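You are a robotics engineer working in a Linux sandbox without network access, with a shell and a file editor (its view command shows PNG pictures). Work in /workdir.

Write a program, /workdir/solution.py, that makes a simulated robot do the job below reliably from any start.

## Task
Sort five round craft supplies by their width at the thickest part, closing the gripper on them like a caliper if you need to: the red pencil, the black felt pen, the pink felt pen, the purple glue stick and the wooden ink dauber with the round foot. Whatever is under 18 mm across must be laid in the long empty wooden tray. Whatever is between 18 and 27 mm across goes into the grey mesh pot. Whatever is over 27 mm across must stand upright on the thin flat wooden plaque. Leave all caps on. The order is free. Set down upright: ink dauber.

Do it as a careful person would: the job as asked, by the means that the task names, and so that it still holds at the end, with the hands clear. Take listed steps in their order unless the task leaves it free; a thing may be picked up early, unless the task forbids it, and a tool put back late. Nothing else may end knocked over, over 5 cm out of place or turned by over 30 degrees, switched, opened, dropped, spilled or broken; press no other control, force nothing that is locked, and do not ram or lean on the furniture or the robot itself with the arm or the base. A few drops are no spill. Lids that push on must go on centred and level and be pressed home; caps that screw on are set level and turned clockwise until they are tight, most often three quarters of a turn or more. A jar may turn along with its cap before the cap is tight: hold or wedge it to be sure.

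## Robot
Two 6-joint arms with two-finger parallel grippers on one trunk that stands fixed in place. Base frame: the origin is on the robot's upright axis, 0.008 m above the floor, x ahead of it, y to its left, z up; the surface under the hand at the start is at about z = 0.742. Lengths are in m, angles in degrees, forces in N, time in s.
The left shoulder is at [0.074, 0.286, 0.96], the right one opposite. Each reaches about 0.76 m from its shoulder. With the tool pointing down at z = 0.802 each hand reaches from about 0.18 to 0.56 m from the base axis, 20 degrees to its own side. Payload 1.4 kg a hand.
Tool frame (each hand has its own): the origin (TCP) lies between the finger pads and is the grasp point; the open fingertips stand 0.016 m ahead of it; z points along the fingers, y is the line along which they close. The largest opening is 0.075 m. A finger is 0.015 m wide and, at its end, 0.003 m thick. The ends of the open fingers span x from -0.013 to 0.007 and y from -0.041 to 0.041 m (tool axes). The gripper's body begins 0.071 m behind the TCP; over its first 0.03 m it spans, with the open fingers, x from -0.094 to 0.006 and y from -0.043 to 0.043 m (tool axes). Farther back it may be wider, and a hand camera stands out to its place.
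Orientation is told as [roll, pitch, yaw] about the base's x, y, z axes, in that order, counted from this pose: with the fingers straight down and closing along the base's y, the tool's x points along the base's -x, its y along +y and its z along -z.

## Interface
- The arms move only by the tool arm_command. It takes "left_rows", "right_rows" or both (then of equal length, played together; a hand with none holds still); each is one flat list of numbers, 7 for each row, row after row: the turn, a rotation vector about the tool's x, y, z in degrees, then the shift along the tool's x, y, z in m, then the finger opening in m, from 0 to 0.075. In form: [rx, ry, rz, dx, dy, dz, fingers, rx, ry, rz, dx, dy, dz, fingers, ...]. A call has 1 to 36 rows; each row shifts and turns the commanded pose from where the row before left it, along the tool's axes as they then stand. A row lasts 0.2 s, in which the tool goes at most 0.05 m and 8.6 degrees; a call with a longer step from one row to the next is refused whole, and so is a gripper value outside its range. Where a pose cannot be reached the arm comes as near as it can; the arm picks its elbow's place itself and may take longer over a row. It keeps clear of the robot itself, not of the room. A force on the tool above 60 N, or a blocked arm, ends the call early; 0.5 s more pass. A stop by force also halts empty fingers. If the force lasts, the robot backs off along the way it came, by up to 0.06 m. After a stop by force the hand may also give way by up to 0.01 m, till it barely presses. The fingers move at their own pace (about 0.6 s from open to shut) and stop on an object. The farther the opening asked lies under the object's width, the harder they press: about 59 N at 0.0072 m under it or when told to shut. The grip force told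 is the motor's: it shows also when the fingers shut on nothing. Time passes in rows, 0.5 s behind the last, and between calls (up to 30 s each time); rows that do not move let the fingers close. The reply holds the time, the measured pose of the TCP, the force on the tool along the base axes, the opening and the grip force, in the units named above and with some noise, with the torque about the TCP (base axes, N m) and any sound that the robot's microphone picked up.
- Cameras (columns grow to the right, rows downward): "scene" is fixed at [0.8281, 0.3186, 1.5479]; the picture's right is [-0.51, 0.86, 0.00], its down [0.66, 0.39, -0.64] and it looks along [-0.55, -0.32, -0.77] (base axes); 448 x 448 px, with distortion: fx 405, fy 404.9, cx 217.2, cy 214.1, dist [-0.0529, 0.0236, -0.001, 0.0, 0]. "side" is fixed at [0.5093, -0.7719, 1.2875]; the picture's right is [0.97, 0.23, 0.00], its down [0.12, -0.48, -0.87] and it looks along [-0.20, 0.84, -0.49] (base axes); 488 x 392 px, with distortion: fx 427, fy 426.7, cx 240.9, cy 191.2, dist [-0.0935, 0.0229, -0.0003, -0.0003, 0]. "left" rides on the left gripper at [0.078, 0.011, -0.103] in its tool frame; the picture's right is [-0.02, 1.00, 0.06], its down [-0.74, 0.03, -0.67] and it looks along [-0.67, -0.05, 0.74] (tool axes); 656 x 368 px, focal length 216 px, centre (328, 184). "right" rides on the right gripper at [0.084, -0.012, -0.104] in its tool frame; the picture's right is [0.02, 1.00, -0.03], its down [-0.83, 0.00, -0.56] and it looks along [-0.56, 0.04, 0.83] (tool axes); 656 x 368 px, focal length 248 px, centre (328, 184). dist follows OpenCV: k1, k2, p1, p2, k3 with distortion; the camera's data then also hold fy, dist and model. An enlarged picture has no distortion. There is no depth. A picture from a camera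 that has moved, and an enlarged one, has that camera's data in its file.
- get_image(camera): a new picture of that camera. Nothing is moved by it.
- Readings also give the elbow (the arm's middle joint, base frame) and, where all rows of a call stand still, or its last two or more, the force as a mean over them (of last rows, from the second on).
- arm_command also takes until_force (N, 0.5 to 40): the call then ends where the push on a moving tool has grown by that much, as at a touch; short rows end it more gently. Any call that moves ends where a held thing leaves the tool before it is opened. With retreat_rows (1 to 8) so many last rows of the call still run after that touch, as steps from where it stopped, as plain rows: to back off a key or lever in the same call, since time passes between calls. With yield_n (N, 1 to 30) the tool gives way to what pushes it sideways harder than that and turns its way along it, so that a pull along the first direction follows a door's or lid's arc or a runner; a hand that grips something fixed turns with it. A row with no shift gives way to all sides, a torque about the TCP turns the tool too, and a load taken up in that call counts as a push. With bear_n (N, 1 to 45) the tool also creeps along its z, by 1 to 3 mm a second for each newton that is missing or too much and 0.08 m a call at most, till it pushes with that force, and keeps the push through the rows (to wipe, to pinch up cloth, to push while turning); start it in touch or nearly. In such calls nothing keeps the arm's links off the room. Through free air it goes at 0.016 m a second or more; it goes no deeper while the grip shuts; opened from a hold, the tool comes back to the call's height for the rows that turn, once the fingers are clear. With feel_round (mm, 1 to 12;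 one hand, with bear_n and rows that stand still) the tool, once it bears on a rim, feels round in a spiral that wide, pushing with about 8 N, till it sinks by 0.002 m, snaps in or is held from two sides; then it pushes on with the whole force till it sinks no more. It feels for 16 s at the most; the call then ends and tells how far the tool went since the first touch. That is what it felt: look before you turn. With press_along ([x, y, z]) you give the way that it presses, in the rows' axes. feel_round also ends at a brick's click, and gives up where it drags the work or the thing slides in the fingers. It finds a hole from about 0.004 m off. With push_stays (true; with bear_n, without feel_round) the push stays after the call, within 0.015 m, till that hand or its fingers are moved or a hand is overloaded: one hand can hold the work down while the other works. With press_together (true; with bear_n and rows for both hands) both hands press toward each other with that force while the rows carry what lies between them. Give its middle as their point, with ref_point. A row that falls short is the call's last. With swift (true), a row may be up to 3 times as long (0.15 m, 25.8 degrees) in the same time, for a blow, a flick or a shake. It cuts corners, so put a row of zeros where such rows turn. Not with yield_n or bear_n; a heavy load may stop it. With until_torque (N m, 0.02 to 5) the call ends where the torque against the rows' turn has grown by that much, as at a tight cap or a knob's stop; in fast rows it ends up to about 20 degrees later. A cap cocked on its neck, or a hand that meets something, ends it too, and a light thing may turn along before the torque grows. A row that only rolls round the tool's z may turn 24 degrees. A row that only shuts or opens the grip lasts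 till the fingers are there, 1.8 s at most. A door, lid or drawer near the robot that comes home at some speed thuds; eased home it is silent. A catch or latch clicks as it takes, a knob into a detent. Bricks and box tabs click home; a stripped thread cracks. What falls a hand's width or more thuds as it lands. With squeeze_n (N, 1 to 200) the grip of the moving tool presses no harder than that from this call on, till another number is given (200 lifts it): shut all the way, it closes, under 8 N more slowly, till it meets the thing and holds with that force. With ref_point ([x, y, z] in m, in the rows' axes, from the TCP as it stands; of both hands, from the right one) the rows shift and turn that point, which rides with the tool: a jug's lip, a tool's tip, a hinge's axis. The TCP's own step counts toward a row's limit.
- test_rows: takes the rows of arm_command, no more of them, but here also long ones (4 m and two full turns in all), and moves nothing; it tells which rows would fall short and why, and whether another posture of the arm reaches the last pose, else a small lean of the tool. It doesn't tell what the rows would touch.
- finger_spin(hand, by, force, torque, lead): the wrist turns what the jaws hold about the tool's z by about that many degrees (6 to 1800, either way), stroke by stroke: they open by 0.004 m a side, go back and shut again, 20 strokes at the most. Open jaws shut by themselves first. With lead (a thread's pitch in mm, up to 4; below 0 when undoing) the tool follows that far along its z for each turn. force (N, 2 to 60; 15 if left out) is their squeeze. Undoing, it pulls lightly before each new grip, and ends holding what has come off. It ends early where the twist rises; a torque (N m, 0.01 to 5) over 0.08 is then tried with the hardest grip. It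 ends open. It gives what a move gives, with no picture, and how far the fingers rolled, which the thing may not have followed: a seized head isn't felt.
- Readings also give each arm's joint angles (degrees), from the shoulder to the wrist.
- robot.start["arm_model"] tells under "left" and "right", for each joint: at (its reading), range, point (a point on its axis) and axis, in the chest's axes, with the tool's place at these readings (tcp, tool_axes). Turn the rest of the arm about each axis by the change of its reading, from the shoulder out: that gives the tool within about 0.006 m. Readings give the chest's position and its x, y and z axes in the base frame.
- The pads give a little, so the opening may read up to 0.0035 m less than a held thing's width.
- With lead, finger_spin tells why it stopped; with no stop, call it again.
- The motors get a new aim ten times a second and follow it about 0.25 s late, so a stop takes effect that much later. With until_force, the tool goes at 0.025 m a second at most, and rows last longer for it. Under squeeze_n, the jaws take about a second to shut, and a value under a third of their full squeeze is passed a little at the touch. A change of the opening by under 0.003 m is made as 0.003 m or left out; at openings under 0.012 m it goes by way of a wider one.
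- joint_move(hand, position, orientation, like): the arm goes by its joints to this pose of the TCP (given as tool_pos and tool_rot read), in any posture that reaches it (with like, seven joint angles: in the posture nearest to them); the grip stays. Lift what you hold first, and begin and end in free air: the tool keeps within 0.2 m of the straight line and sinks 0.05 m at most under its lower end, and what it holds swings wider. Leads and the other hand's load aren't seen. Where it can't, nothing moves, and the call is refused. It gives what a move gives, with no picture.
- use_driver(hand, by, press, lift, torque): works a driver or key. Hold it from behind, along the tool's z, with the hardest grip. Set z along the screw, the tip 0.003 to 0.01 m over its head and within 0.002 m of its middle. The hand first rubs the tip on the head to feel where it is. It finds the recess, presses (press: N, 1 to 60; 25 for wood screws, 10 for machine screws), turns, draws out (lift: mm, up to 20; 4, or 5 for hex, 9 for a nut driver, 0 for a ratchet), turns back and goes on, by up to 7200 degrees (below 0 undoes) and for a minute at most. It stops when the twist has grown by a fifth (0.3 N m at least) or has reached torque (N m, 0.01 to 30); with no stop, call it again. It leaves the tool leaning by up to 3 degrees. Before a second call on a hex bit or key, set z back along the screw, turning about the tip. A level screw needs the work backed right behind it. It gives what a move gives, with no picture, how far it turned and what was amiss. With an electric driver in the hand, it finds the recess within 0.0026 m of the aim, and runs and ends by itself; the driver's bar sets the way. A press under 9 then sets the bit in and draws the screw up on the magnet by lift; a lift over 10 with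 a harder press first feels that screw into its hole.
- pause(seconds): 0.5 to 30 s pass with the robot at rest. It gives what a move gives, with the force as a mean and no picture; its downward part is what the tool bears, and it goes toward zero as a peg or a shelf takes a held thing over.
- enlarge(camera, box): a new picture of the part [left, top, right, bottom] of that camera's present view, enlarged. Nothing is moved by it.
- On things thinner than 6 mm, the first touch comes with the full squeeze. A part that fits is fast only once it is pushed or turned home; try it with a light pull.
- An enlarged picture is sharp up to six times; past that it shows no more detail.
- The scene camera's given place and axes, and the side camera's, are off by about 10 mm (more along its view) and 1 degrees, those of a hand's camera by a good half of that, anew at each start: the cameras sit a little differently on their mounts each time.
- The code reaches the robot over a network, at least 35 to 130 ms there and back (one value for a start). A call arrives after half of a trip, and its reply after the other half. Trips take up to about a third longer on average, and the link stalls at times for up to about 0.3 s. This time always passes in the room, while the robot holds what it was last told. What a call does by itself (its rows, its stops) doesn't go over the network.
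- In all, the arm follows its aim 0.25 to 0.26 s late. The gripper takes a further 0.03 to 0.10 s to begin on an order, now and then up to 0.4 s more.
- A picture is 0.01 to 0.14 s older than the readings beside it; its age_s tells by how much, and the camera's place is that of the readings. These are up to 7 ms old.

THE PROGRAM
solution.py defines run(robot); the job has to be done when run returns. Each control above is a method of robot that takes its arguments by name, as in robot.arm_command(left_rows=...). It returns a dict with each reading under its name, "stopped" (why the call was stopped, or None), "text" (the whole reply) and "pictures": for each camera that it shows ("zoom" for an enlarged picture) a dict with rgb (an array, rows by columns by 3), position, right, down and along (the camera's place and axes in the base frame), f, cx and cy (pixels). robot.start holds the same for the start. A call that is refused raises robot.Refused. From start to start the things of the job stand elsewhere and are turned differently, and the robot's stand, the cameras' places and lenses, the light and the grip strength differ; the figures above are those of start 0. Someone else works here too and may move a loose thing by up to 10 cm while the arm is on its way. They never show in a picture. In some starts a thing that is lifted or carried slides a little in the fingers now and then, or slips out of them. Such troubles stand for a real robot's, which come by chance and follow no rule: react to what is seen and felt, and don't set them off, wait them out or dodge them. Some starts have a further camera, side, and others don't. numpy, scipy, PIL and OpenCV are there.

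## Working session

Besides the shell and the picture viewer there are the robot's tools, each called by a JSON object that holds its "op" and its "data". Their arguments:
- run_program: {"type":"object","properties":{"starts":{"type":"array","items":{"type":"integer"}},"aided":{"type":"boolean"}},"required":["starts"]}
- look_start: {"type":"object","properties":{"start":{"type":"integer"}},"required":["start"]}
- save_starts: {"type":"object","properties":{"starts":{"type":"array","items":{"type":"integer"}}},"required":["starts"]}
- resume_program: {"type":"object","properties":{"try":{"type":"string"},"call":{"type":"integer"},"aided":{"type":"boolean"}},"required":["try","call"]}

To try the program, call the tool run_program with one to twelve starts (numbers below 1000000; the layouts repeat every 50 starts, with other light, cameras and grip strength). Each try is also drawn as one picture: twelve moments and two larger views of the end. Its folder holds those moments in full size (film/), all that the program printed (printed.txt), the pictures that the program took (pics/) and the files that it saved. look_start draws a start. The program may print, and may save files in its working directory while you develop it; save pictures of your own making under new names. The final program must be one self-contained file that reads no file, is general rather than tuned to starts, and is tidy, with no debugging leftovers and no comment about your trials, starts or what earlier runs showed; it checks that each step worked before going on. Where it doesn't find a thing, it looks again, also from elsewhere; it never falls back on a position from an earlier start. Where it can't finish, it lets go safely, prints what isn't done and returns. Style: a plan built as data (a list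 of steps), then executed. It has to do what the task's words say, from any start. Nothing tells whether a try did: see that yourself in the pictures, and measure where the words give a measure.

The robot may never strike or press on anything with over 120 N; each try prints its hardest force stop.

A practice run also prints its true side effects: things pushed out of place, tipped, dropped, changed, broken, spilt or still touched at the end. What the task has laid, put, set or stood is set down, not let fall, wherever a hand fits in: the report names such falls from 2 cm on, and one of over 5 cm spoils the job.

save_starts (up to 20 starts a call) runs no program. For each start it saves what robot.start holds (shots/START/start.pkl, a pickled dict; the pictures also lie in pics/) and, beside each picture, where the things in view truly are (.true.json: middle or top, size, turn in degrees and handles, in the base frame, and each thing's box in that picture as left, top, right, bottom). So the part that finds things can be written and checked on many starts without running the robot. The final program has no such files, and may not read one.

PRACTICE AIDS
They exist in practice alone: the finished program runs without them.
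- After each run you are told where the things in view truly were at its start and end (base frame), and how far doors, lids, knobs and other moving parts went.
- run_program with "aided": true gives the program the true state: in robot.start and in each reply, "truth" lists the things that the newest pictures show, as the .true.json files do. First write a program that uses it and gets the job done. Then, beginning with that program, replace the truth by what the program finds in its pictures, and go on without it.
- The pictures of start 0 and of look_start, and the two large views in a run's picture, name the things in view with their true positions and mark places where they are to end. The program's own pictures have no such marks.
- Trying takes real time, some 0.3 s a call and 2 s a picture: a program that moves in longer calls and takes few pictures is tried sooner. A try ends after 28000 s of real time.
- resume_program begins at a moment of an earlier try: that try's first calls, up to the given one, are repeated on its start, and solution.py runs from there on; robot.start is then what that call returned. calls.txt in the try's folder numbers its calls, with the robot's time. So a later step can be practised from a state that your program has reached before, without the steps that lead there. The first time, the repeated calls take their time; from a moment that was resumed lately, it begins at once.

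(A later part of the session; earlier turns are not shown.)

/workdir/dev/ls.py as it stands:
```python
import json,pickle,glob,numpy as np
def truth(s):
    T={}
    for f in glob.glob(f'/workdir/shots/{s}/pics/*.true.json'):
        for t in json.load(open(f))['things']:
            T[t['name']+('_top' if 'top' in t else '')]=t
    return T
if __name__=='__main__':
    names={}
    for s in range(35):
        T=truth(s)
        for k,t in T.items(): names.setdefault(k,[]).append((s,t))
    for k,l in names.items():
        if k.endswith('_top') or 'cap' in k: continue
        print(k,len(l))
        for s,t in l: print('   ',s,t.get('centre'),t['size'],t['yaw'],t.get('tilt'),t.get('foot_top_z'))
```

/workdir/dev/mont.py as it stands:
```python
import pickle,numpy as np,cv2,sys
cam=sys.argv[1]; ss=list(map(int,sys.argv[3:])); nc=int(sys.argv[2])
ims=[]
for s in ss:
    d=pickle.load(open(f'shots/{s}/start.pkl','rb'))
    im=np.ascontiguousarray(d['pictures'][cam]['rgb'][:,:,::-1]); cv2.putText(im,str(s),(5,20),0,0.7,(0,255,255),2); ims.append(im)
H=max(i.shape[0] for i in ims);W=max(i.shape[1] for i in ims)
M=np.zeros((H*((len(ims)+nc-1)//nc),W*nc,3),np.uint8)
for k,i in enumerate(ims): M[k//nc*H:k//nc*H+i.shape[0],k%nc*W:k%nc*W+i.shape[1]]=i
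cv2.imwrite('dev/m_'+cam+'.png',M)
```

View /workdir/dev/m_scene.png

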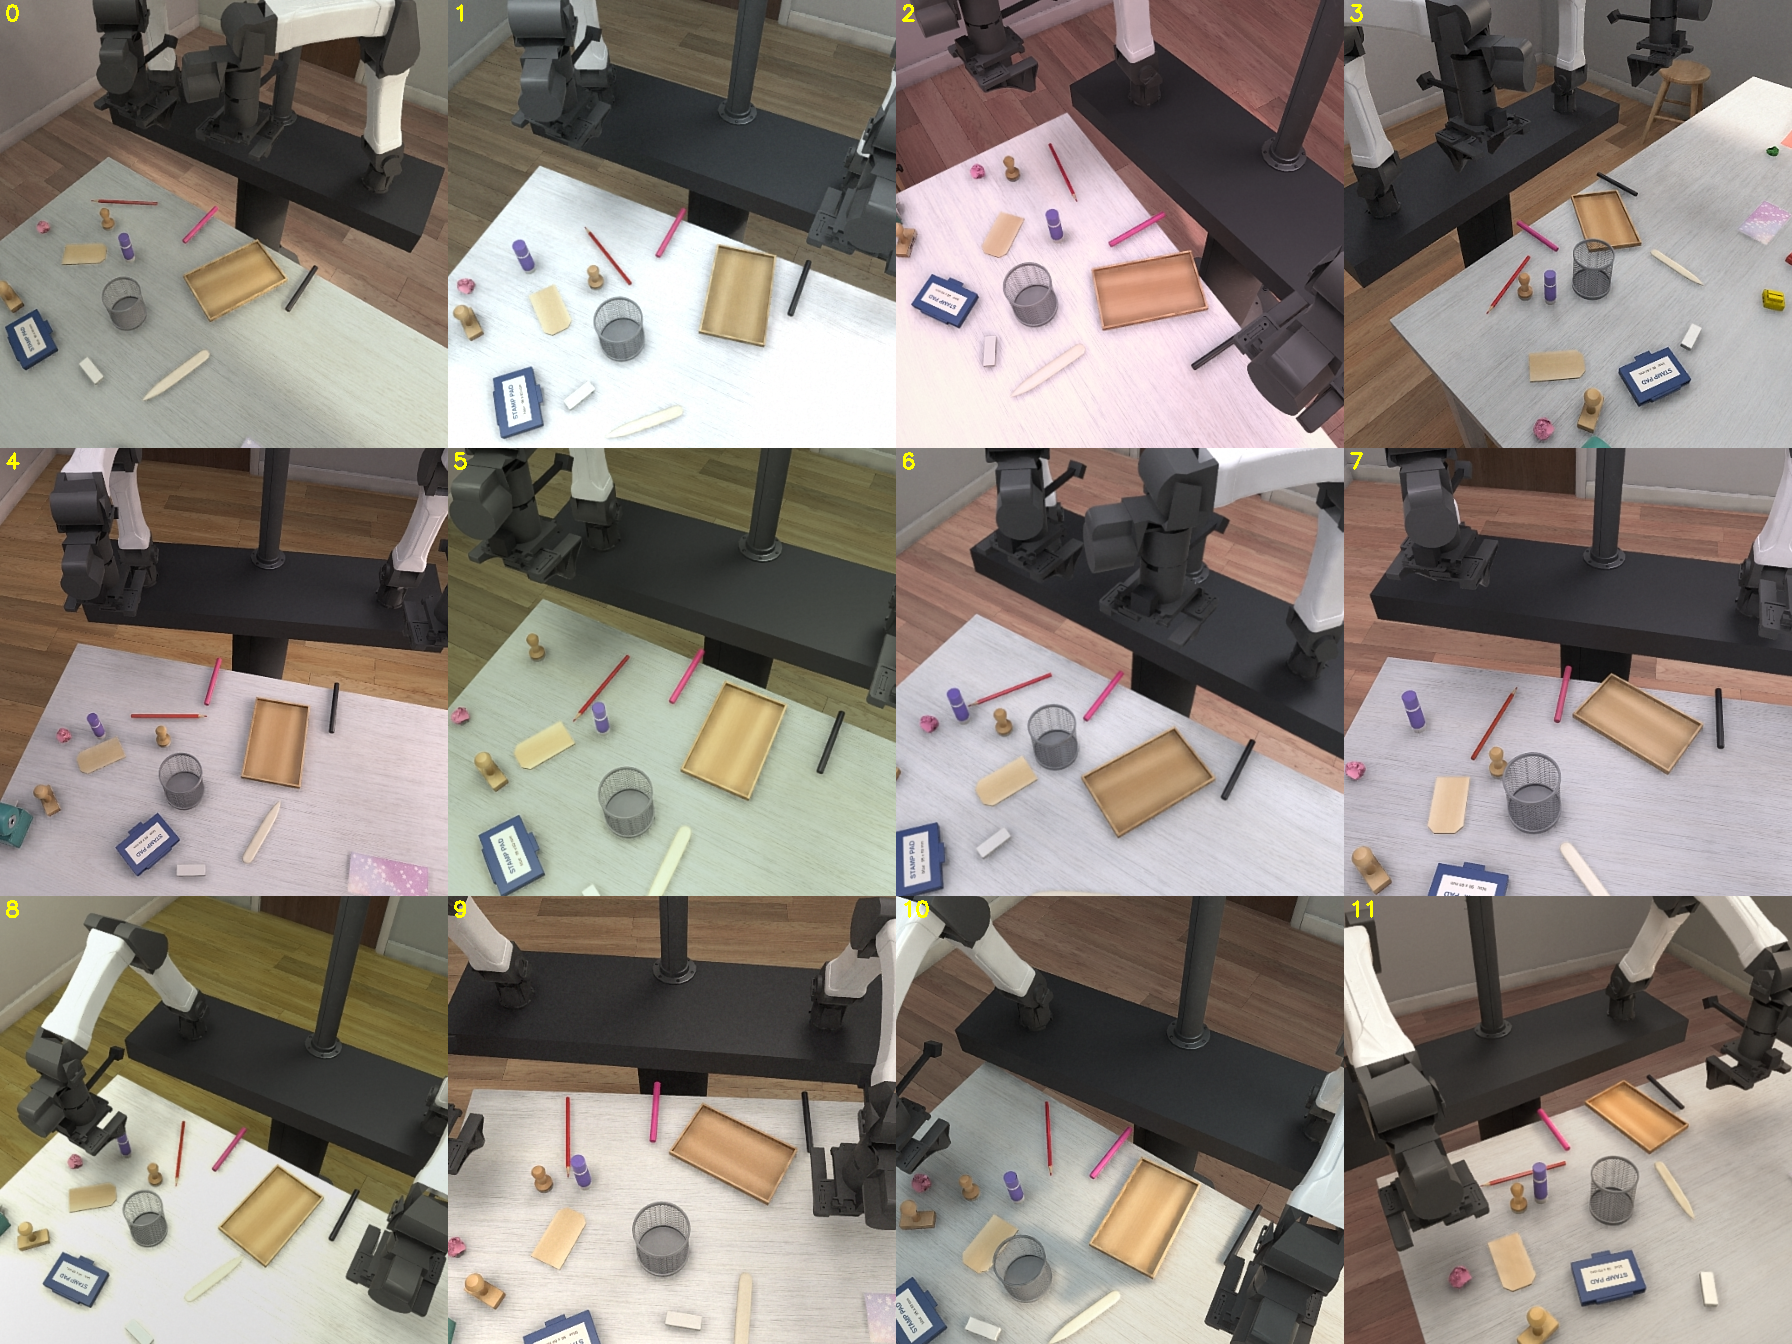

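View /workdir/dev/m_right.png

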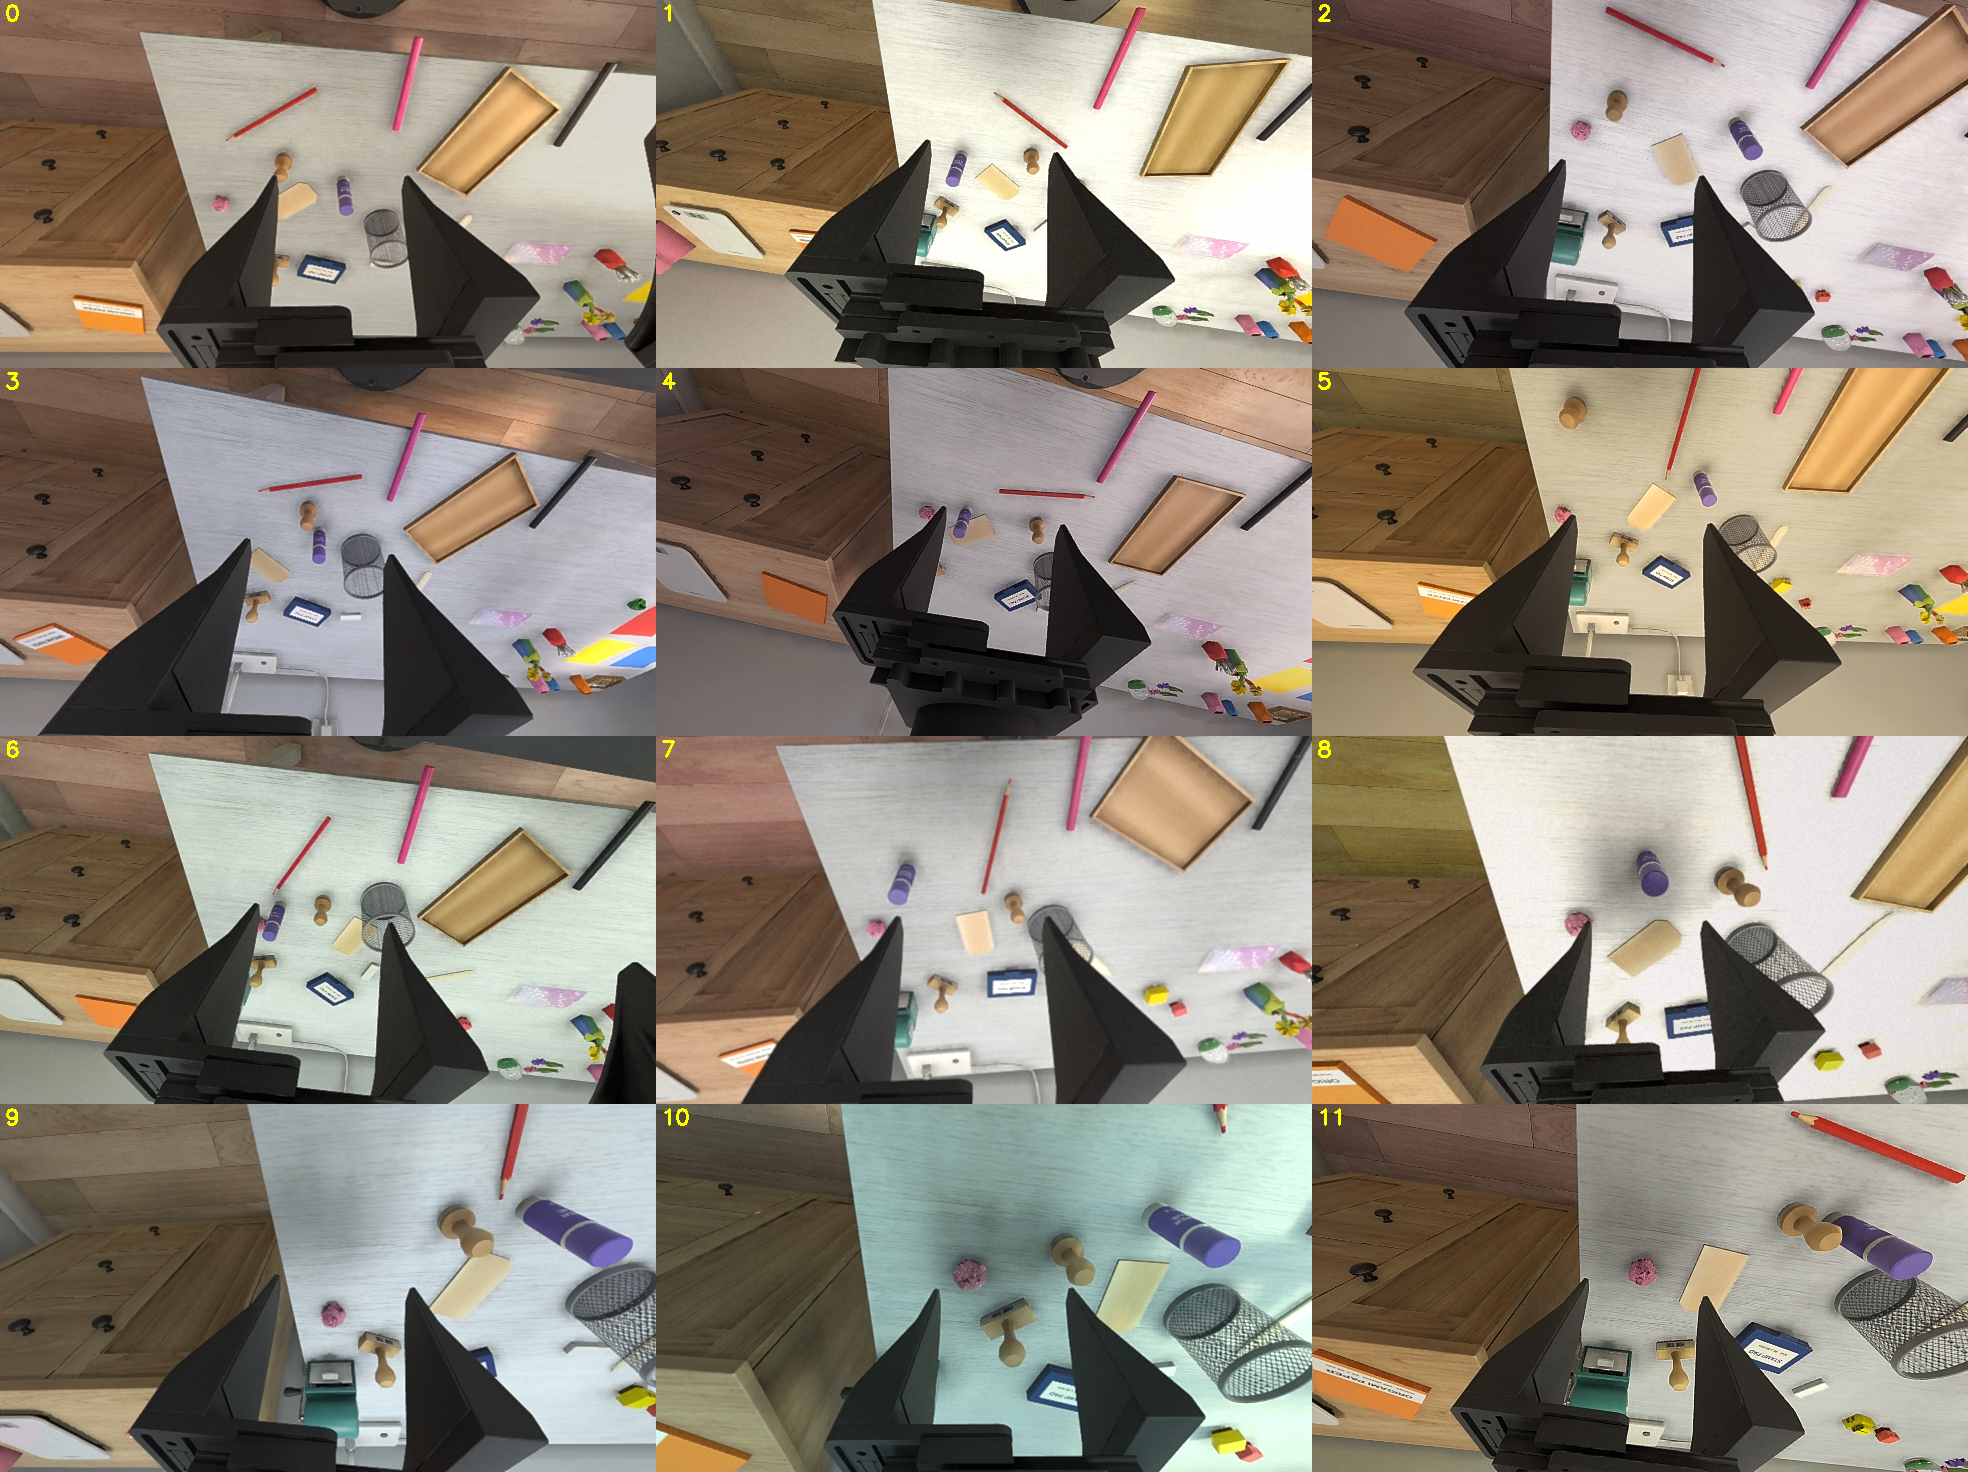

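```bash
cd /workdir; python3 - <<'E'
import sys; sys.path.insert(0,'dev')
from ls import truth
names={}
for s in range(35):
    for k,t in truth(s).items(): names.setdefault(k,[]).append((s,t))
for k,l in names.items(): print(k,len(l),[s for s,t in l], l[0][1])
for k,t in truth(9).items(): print(t)
E
python3 dev/mont.py scene 4 12 13 14 15 16 17 18 19 20 21 22 23; cp dev/m_scene.png dev/m2.png;  python3 dev/mont.py scene 4 24 25 26 27 28 29 30 31 32 33 34
```

```text
black felt pen 35 [0, 1, 2, 3, 4, 5, 6, 7, 8, 9, 10, 11, 12, 13, 14, 15, 16, 17, 18, 19, 20, 21, 22, 23, 24, 25, 26, 27, 28, 29, 30, 31, 32, 33, 34] {'name': 'black felt pen', 'centre': [0.345, 0.256, 0.748], 'size': [0.012, 0.012, 0.127], 'yaw': -94.0, 'tilt': 90, 'foot_top_z': [0.741, 0.754], 'box': [427, 81, 457, 134]}
pencil tray_top 35 [0, 1, 2, 3, 4, 5, 6, 7, 8, 9, 10, 11, 12, 13, 14, 15, 16, 17, 18, 19, 20, 21, 22, 23, 24, 25, 26, 27, 28, 29, 30, 31, 32, 33, 34] {'name': 'pencil tray', 'top': [0.398, 0.118, 0.744], 'size': [0.192, 0.117], 'yaw': -29.0}
pink felt pen 35 [0, 1, 2, 3, 4, 5, 6, 7, 8, 9, 10, 11, 12, 13, 14, 15, 16, 17, 18, 19, 20, 21, 22, 23, 24, 25, 26, 27, 28, 29, 30, 31, 32, 33, 34] {'name': 'pink felt pen', 'centre': [0.313, -0.032, 0.748], 'size': [0.012, 0.012, 0.127], 'yaw': -94.0, 'tilt': 90, 'foot_top_z': [0.741, 0.754], 'box': [270, 59, 283, 118]}
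red pencil 35 [0, 1, 2, 3, 4, 5, 6, 7, 8, 9, 10, 11, 12, 13, 14, 15, 16, 17, 18, 19, 20, 21, 22, 23, 24, 25, 26, 27, 28, 29, 30, 31, 32, 33, 34] {'name': 'red pencil', 'centre': [0.352, -0.243, 0.745], 'size': [0.175, 0.008, 0.007], 'yaw': -62.0, 'tilt': 0, 'foot_top_z': [0.741, 0.749], 'box': [139, 76, 200, 124]}
ink dauber 35 [0, 1, 2, 3, 4, 5, 6, 7, 8, 9, 10, 11, 12, 13, 14, 15, 16, 17, 18, 19, 20, 21, 22, 23, 24, 25, 26, 27, 28, 29, 30, 31, 32, 33, 34] {'name': 'ink dauber', 'centre': [0.432, -0.226, 0.774], 'size': [0.031, 0.031, 0.065], 'yaw': 50.0, 'tilt': 0, 'foot_top_z': [0.741, 0.806], 'box': [174, 133, 202, 161]}
plaque 2 face_top 35 [0, 1, 2, 3, 4, 5, 6, 7, 8, 9, 10, 11, 12, 13, 14, 15, 16, 17, 18, 19, 20, 21, 22, 23, 24, 25, 26, 27, 28, 29, 30, 31, 32, 33, 34] {'name': 'plaque 2 face', 'top': [0.526, -0.219, 0.745], 'size': [0.08, 0.05], 'yaw': -55.0}
glue stick 35 [0, 1, 2, 3, 4, 5, 6, 7, 8, 9, 10, 11, 12, 13, 14, 15, 16, 17, 18, 19, 20, 21, 22, 23, 24, 25, 26, 27, 28, 29, 30, 31, 32, 33, 34] {'name': 'glue stick', 'centre': [0.479, -0.121, 0.781], 'size': [0.024, 0.024, 0.078], 'yaw': -104.0, 'tilt': 0, 'foot_top_z': [0.742, 0.82]}
pen pot_top 35 [0, 1, 2, 3, 4, 5, 6, 7, 8, 9, 10, 11, 12, 13, 14, 15, 16, 17, 18, 19, 20, 21, 22, 23, 24, 25, 26, 27, 28, 29, 30, 31, 32, 33, 34] {'name': 'pen pot', 'top': [0.59, -0.033, 0.745], 'size': [0.052, 0.052], 'yaw': -2.0}
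glue stick cap 35 [0, 1, 2, 3, 4, 5, 6, 7, 8, 9, 10, 11, 12, 13, 14, 15, 16, 17, 18, 19, 20, 21, 22, 23, 24, 25, 26, 27, 28, 29, 30, 31, 32, 33, 34] {'name': 'glue stick cap', 'centre': [0.479, -0.121, 0.817], 'size': [0.024, 0.024, 0.023], 'yaw': -104.0, 'tilt': 0, 'foot_top_z': [0.806, 0.829]}
pink felt pen cap 17 [0, 1, 2, 3, 4, 5, 6, 7, 15, 20, 21, 22, 26, 28, 30, 31, 32] {'name': 'pink felt pen cap', 'centre': [0.262, -0.028, 0.748], 'size': [0.012, 0.012, 0.038], 'yaw': -94.0, 'tilt': 90, 'foot_top_z': [0.741, 0.754], 'box': [268, 29, 278, 60]}
pencil tray 35 [0, 1, 2, 3, 4, 5, 6, 7, 8, 9, 10, 11, 12, 13, 14, 15, 16, 17, 18, 19, 20, 21, 22, 23, 24, 25, 26, 27, 28, 29, 30, 31, 32, 33, 34] {'name': 'pencil tray', 'centre': [0.398, 0.118, 0.747], 'size': [0.2, 0.125, 0.012], 'yaw': -29.0, 'tilt': 0, 'foot_top_z': [0.741, 0.753], 'box': [310, 58, 425, 175]}
black felt pen cap 34 [0, 1, 2, 3, 4, 5, 6, 7, 8, 9, 10, 11, 12, 13, 14, 15, 16, 17, 18, 19, 20, 21, 22, 23, 24, 25, 26, 27, 29, 30, 31, 32, 33, 34] {'name': 'black felt pen cap', 'centre': [0.294, 0.26, 0.748], 'size': [0.012, 0.012, 0.038], 'yaw': -94.0, 'tilt': 90, 'foot_top_z': [0.741, 0.754], 'box': [449, 54, 469, 82]}
wooden plaque 35 [0, 1, 2, 3, 4, 5, 6, 7, 8, 9, 10, 11, 12, 13, 14, 15, 16, 17, 18, 19, 20, 21, 22, 23, 24, 25, 26, 27, 28, 29, 30, 31, 32, 33, 34] {'name': 'wooden plaque', 'centre': [0.526, -0.219, 0.743], 'size': [0.1, 0.056, 0.004], 'yaw': -55.0, 'tilt': 0, 'foot_top_z': [0.741, 0.745], 'box': [192, 159, 233, 188]}
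pen pot 22 [0, 1, 2, 3, 4, 5, 6, 7, 8, 14, 15, 18, 19, 20, 21, 25, 26, 29, 30, 31, 32, 34] {'name': 'pen pot', 'centre': [0.59, -0.033, 0.787], 'size': [0.075, 0.075, 0.091], 'yaw': -2.0, 'tilt': 0, 'foot_top_z': [0.741, 0.833], 'box': [272, 183, 310, 232]}
crumpled pink paper ball 34 [0, 1, 2, 4, 5, 6, 7, 8, 9, 10, 11, 12, 13, 14, 15, 16, 17, 18, 19, 20, 21, 22, 23, 24, 25, 26, 27, 28, 29, 30, 31, 32, 33, 34] {'name': 'crumpled pink paper ball', 'centre': [0.524, -0.358, 0.755], 'size': [0.031, 0.03, 0.027], 'yaw': -125.0, 'tilt': 0, 'foot_top_z': [0.741, 0.768], 'box': [146, 169, 164, 181]}
rubber stamp 27 [1, 2, 4, 5, 8, 9, 10, 11, 12, 13, 14, 16, 17, 18, 20, 21, 22, 23, 24, 25, 26, 27, 28, 29, 30, 31, 33] {'name': 'rubber stamp', 'centre': [0.608, -0.285, 0.78], 'size': [0.06, 0.028, 0.074], 'yaw': -121.0, 'tilt': 0, 'foot_top_z': [0.743, 0.817], 'box': [119, 238, 153, 267]}
bone folder 14 [6, 9, 11, 12, 13, 16, 17, 19, 23, 24, 27, 32, 33, 34] {'name': 'bone folder', 'centre': [0.589, 0.177, 0.747], 'size': [0.144, 0.021, 0.006], 'yaw': -60.0, 'tilt': 0, 'foot_top_z': [0.744, 0.75], 'box': [331, 198, 370, 221]}
lilac blossom paper 17 [7, 8, 9, 12, 13, 14, 16, 17, 18, 19, 22, 23, 25, 27, 29, 33, 34] {'name': 'lilac blossom paper', 'centre': [0.601, 0.412, 0.745], 'corners': [[0.639, 0.338, 0.744], [0.634, 0.488, 0.744], [0.559, 0.486, 0.746], [0.564, 0.336, 0.746]], 'top_z': 0.748, 'own_corners': [[0.634, 0.488, 0.744], [0.639, 0.338, 0.744], [0.639, 0.338, 0.744], [0.634, 0.488, 0.744]], 'lies_open': 0.51, 'box': [371, 177, 436, 205]}
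shavings tray 4 [10, 11, 24, 28] {'name': 'shavings tray', 'centre': [0.604, -0.409, 0.776], 'size': [0.066, 0.076, 0.034], 'yaw': -97.0, 'tilt': 0, 'foot_top_z': [0.759, 0.793]}
sharpener crank 2 [10, 28] {'name': 'sharpener crank', 'centre': [0.61, -0.459, 0.805], 'handles': [[0.608, -0.478, 0.789]], 'moves': 'turns', 'axis': [-0.12, -0.99, 0.0], 'pivot': [0.616, -0.41, 0.829], 'now': 0.0, 'shut_open': [0.0, 360.0]}
ink pad lid 1 [15] {'name': 'ink pad lid', 'centre': [0.611, -0.18, 0.756], 'handles': [[0.575, -0.17, 0.757]], 'moves': 'turns', 'axis': [0.26, 0.97, 0.0], 'pivot': [0.649, -0.19, 0.754], 'now': -0.0, 'shut_open': [0.0, 120.0], 'box': [148, 190, 198, 212]}
{'name': 'black felt pen', 'centre': [0.228, 0.281, 0.75], 'size': [0.012, 0.012, 0.127], 'yaw': -87.0, 'tilt': 90, 'foot_top_z': [0.743, 0.756]}
{'name': 'pencil tray', 'top': [0.304, 0.143, 0.746], 'size': [0.192, 0.117], 'yaw': 65.0}
{'name': 'pink felt pen', 'centre': [0.233, -0.01, 0.75], 'size': [0.012, 0.012, 0.127], 'yaw': -87.0, 'tilt': 90, 'foot_top_z': [0.743, 0.756]}
{'name': 'red pencil', 'centre': [0.299, -0.166, 0.747], 'size': [0.175, 0.008, 0.007], 'yaw': 12.0, 'tilt': 0, 'foot_top_z': [0.743, 0.751]}
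{'name': 'ink dauber', 'centre': [0.403, -0.186, 0.776], 'size': [0.031, 0.031, 0.065], 'yaw': -102.0, 'tilt': 0, 'foot_top_z': [0.743, 0.808]}
{'name': 'plaque 2 face', 'top': [0.494, -0.138, 0.747], 'size': [0.08, 0.05], 'yaw': -18.0}
{'name': 'glue stick', 'centre': [0.393, -0.115, 0.783], 'size': [0.024, 0.024, 0.08], 'yaw': -97.0, 'tilt': 0, 'foot_top_z': [0.743, 0.823], 'box': [0, 94, 5, 106]}
{'name': 'pen pot', 'top': [0.501, 0.036, 0.748], 'size': [0.059, 0.059], 'yaw': -159.0}
{'name': 'crumpled pink paper ball', 'centre': [0.534, -0.308, 0.757], 'size': [0.033, 0.032, 0.027], 'yaw': -48.0, 'tilt': 0, 'foot_top_z': [0.743, 0.771]}
{'name': 'glue stick cap', 'centre': [0.393, -0.115, 0.82], 'size': [0.024, 0.024, 0.023], 'yaw': -97.0, 'tilt': 0, 'foot_top_z': [0.809, 0.832]}
{'name': 'pencil tray', 'centre': [0.304, 0.143, 0.749], 'size': [0.2, 0.125, 0.012], 'yaw': 65.0, 'tilt': 0, 'foot_top_z': [0.743, 0.755], 'box': [37, 0, 282, 114]}
{'name': 'wooden plaque', 'centre': [0.494, -0.138, 0.745], 'size': [0.1, 0.056, 0.004], 'yaw': -18.0, 'tilt': 0, 'foot_top_z': [0.743, 0.747], 'box': [2, 133, 70, 193]}
{'name': 'rubber stamp', 'centre': [0.6, -0.237, 0.78], 'size': [0.06, 0.028, 0.074], 'yaw': -112.0, 'tilt': 0, 'foot_top_z': [0.743, 0.817], 'box': [0, 204, 53, 246]}
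{'name': 'black felt pen cap', 'centre': [0.177, 0.278, 0.75], 'size': [0.012, 0.012, 0.038], 'yaw': -87.0, 'tilt': 90, 'foot_top_z': [0.743, 0.756]}
{'name': 'lilac blossom paper', 'centre': [0.574, 0.439, 0.745], 'corners': [[0.614, 0.366, 0.744], [0.606, 0.516, 0.744], [0.531, 0.512, 0.745], [0.539, 0.362, 0.745]], 'top_z': 0.747, 'own_corners': [[0.606, 0.516, 0.744], [0.614, 0.366, 0.744], [0.614, 0.366, 0.744], [0.606, 0.516, 0.744]], 'lies_open': 0.51, 'box': [370, 207, 481, 240]}
{'name': 'bone folder', 'centre': [0.6, 0.171, 0.746], 'size': [0.15, 0.022, 0.006], 'yaw': -2.0, 'tilt': 0, 'foot_top_z': [0.743, 0.749]}
```

View /workdir/dev/m2.png

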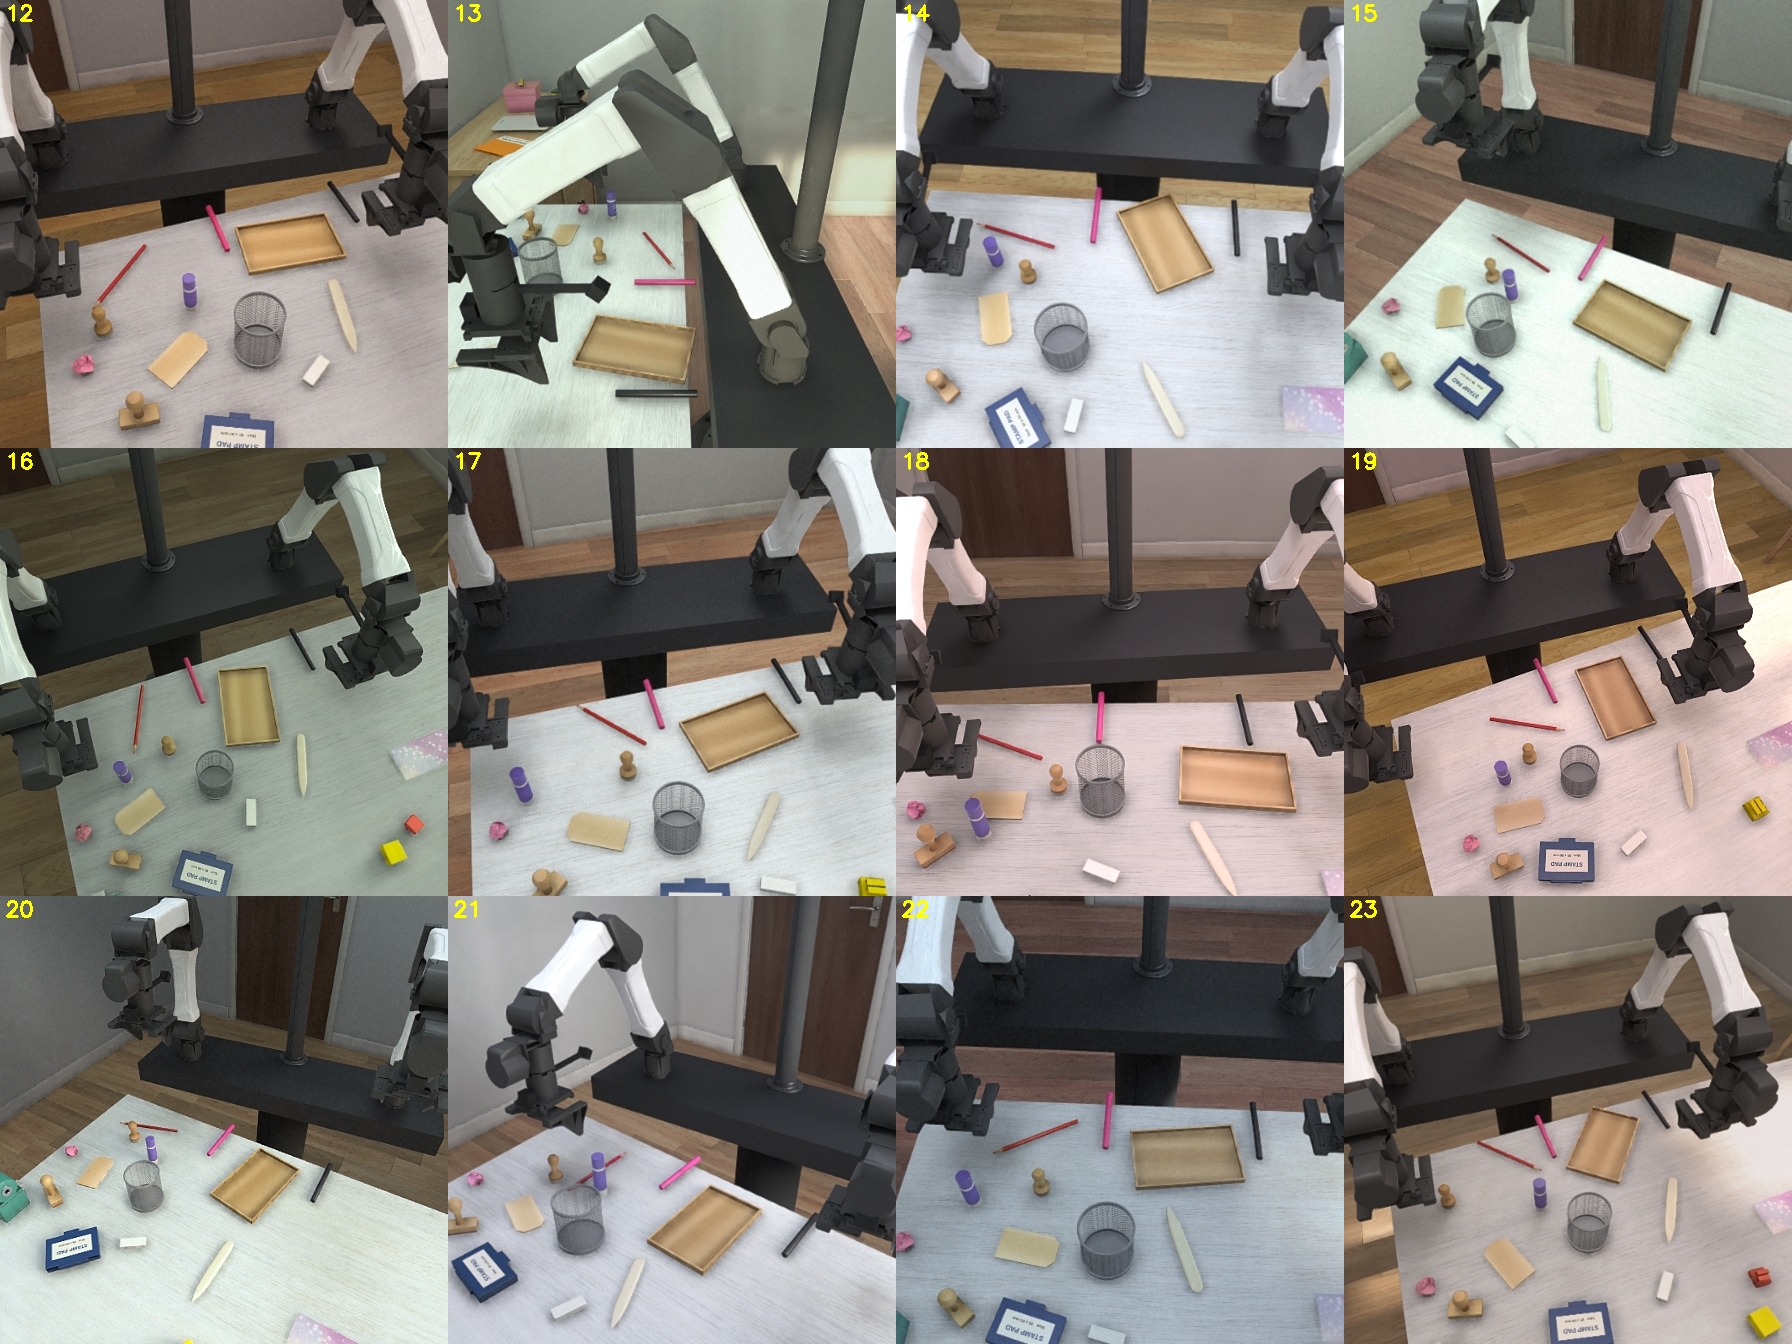

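View /workdir/dev/m_scene.png

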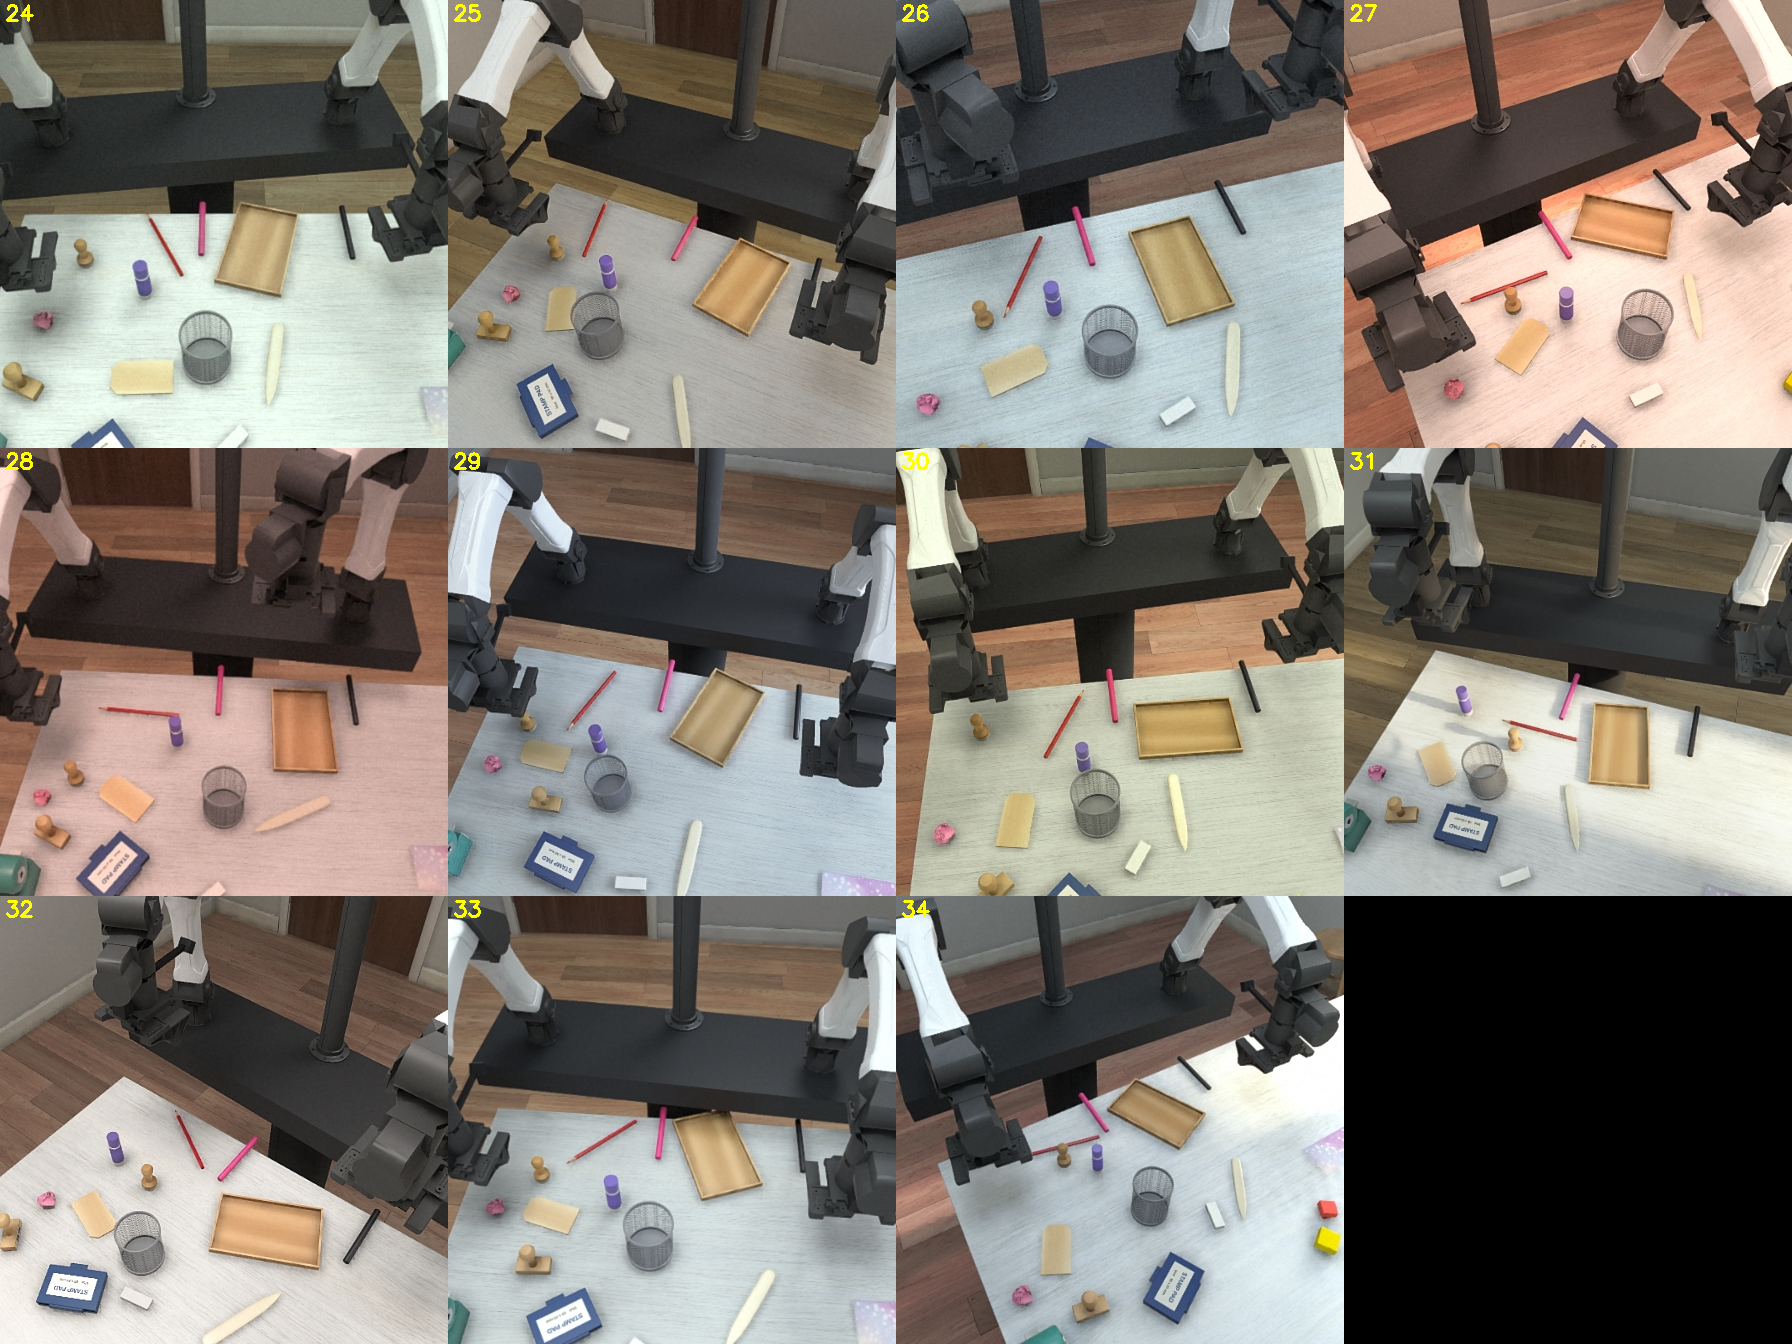

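```bash
cd /workdir; cat > dev/base0.py <<'E'
import numpy as np, pickle, time
from scipy.spatial.transform import Rotation as Rot
R0=np.diag([-1.,1,-1])
def rpy(r): return Rot.from_euler('xyz',r,degrees=True).as_matrix()@R0
def ori(yaw,tilt=0,roll=0): return Rot.from_euler('xyz',[roll,-tilt,yaw],degrees=True).as_matrix()@R0
class Arm:
    def __init__(s,robot,h,log):
        s.robot=robot;s.h=h;s.log=log
        s.p=np.array(robot.start[h+'_tool_pos']);s.R=rpy(robot.start[h+'_tool_rot']);s.g=0.075
    def go(s,p=None,R=None,g=None,step=0.03,rest=2,**kw):
        p=s.p if p is None else np.array(p,float);R=s.R if R is None else R
        if g is not None: s.g=g
        rv=Rot.from_matrix(s.R.T@R).as_rotvec()
        n=int(max(1,np.ceil(np.linalg.norm(p-s.p)/step),np.ceil(np.degrees(np.linalg.norm(rv))/7)))
        rows=[];Rc=s.R
        for i in range(n):
            rows+=list(np.degrees(rv)/n)+list(Rc.T@(p-s.p)/n)+[s.g]
            Rc=Rc@Rot.from_rotvec(rv/n).as_matrix()
        rows+=([0]*6+[s.g])*rest
        r=s.robot.arm_command(**{s.h+'_rows':[float(x) for x in rows]},**kw)
        s.p=p;s.R=R;s.r=r
        e=Rot.from_matrix(rpy(r[s.h+'_tool_rot'])@R.T).as_rotvec(degrees=True)
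        print(s.h,'t',r['time_s'],'cmd',p.round(4),'err mm',((np.array(r[s.h+'_tool_pos'])-p)*1000).round(1),'rot',e.round(1),'F',r[s.h+'_force'],'q',r[s.h+'_joint angles'],'g',r[s.h+'_grip_width'],r['stopped'],list(r['pictures']))
        return r
    def pic(s,cam=None):
        r=s.robot.get_image(camera=cam or s.h); s.log.append(dict(r)); return r
E
cat dev/base0.py > solution.py; cat >> solution.py <<'E'
def run(robot):
    import os,sys
    print(os.getcwd(),os.listdir('.'),os.cpu_count())
    log=[dict(robot.start)]
    L=Arm(robot,'left',log);R=Arm(robot,'right',log)
    L.go([0.3,0.38,1.0],ori(0,0)); r=R.go([0.3,-0.38,1.0],ori(0,0))
    print(r['text']); print([k for k in r])
    r=R.pic('scene'); print(r['text']); print([k for k in r])
    r=robot.enlarge(camera='scene',box=[0,150,300,448]); log.append(dict(r)); print(r['text'],{k:(v if k!='rgb' else v.shape) for k,v in r['pictures']['zoom'].items()})
    for p,o in [([0.3,-0.25,1.0],(0,0)),([0.4,-0.2,1.0],(0,0)),([0.4,-0.05,0.98],(20,0)),([0.3,0.0,0.98],(40,0)),([0.3,0.0,0.92],(0,0)),([0.33,-0.15,0.92],(0,0)),([0.33,-0.15,0.92],(60,0)),([0.38,-0.1,0.92],(-60,0)),([0.45,-0.15,0.95],(20,20)),([0.42,-0.25,0.92],(10,0)),([0.4,-0.2,1.0],(0,0)),([0.3,-0.25,1.0],(0,0))]:
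        R.go(p,ori(*o)); R.pic()
    R.go([0.3,-0.38,1.0],ori(0,0))
    for p,o in [([0.3,0.2,1.0],(0,0)),([0.4,0.1,0.98],(-20,0)),([0.3,0.0,0.98],(-40,0)),([0.3,0.1,0.92],(0,0)),([0.35,0.1,0.92],(-90,0)),([0.35,0.1,0.92],(50,0)),([0.3,0.2,1.0],(0,0))]:
        L.go(p,ori(*o)); L.pic()
    L.go([0.3,0.38,1.0],ori(0,0))
    pickle.dump(log,open('log.pkl','wb'))
E
```

```text
(no output)
```

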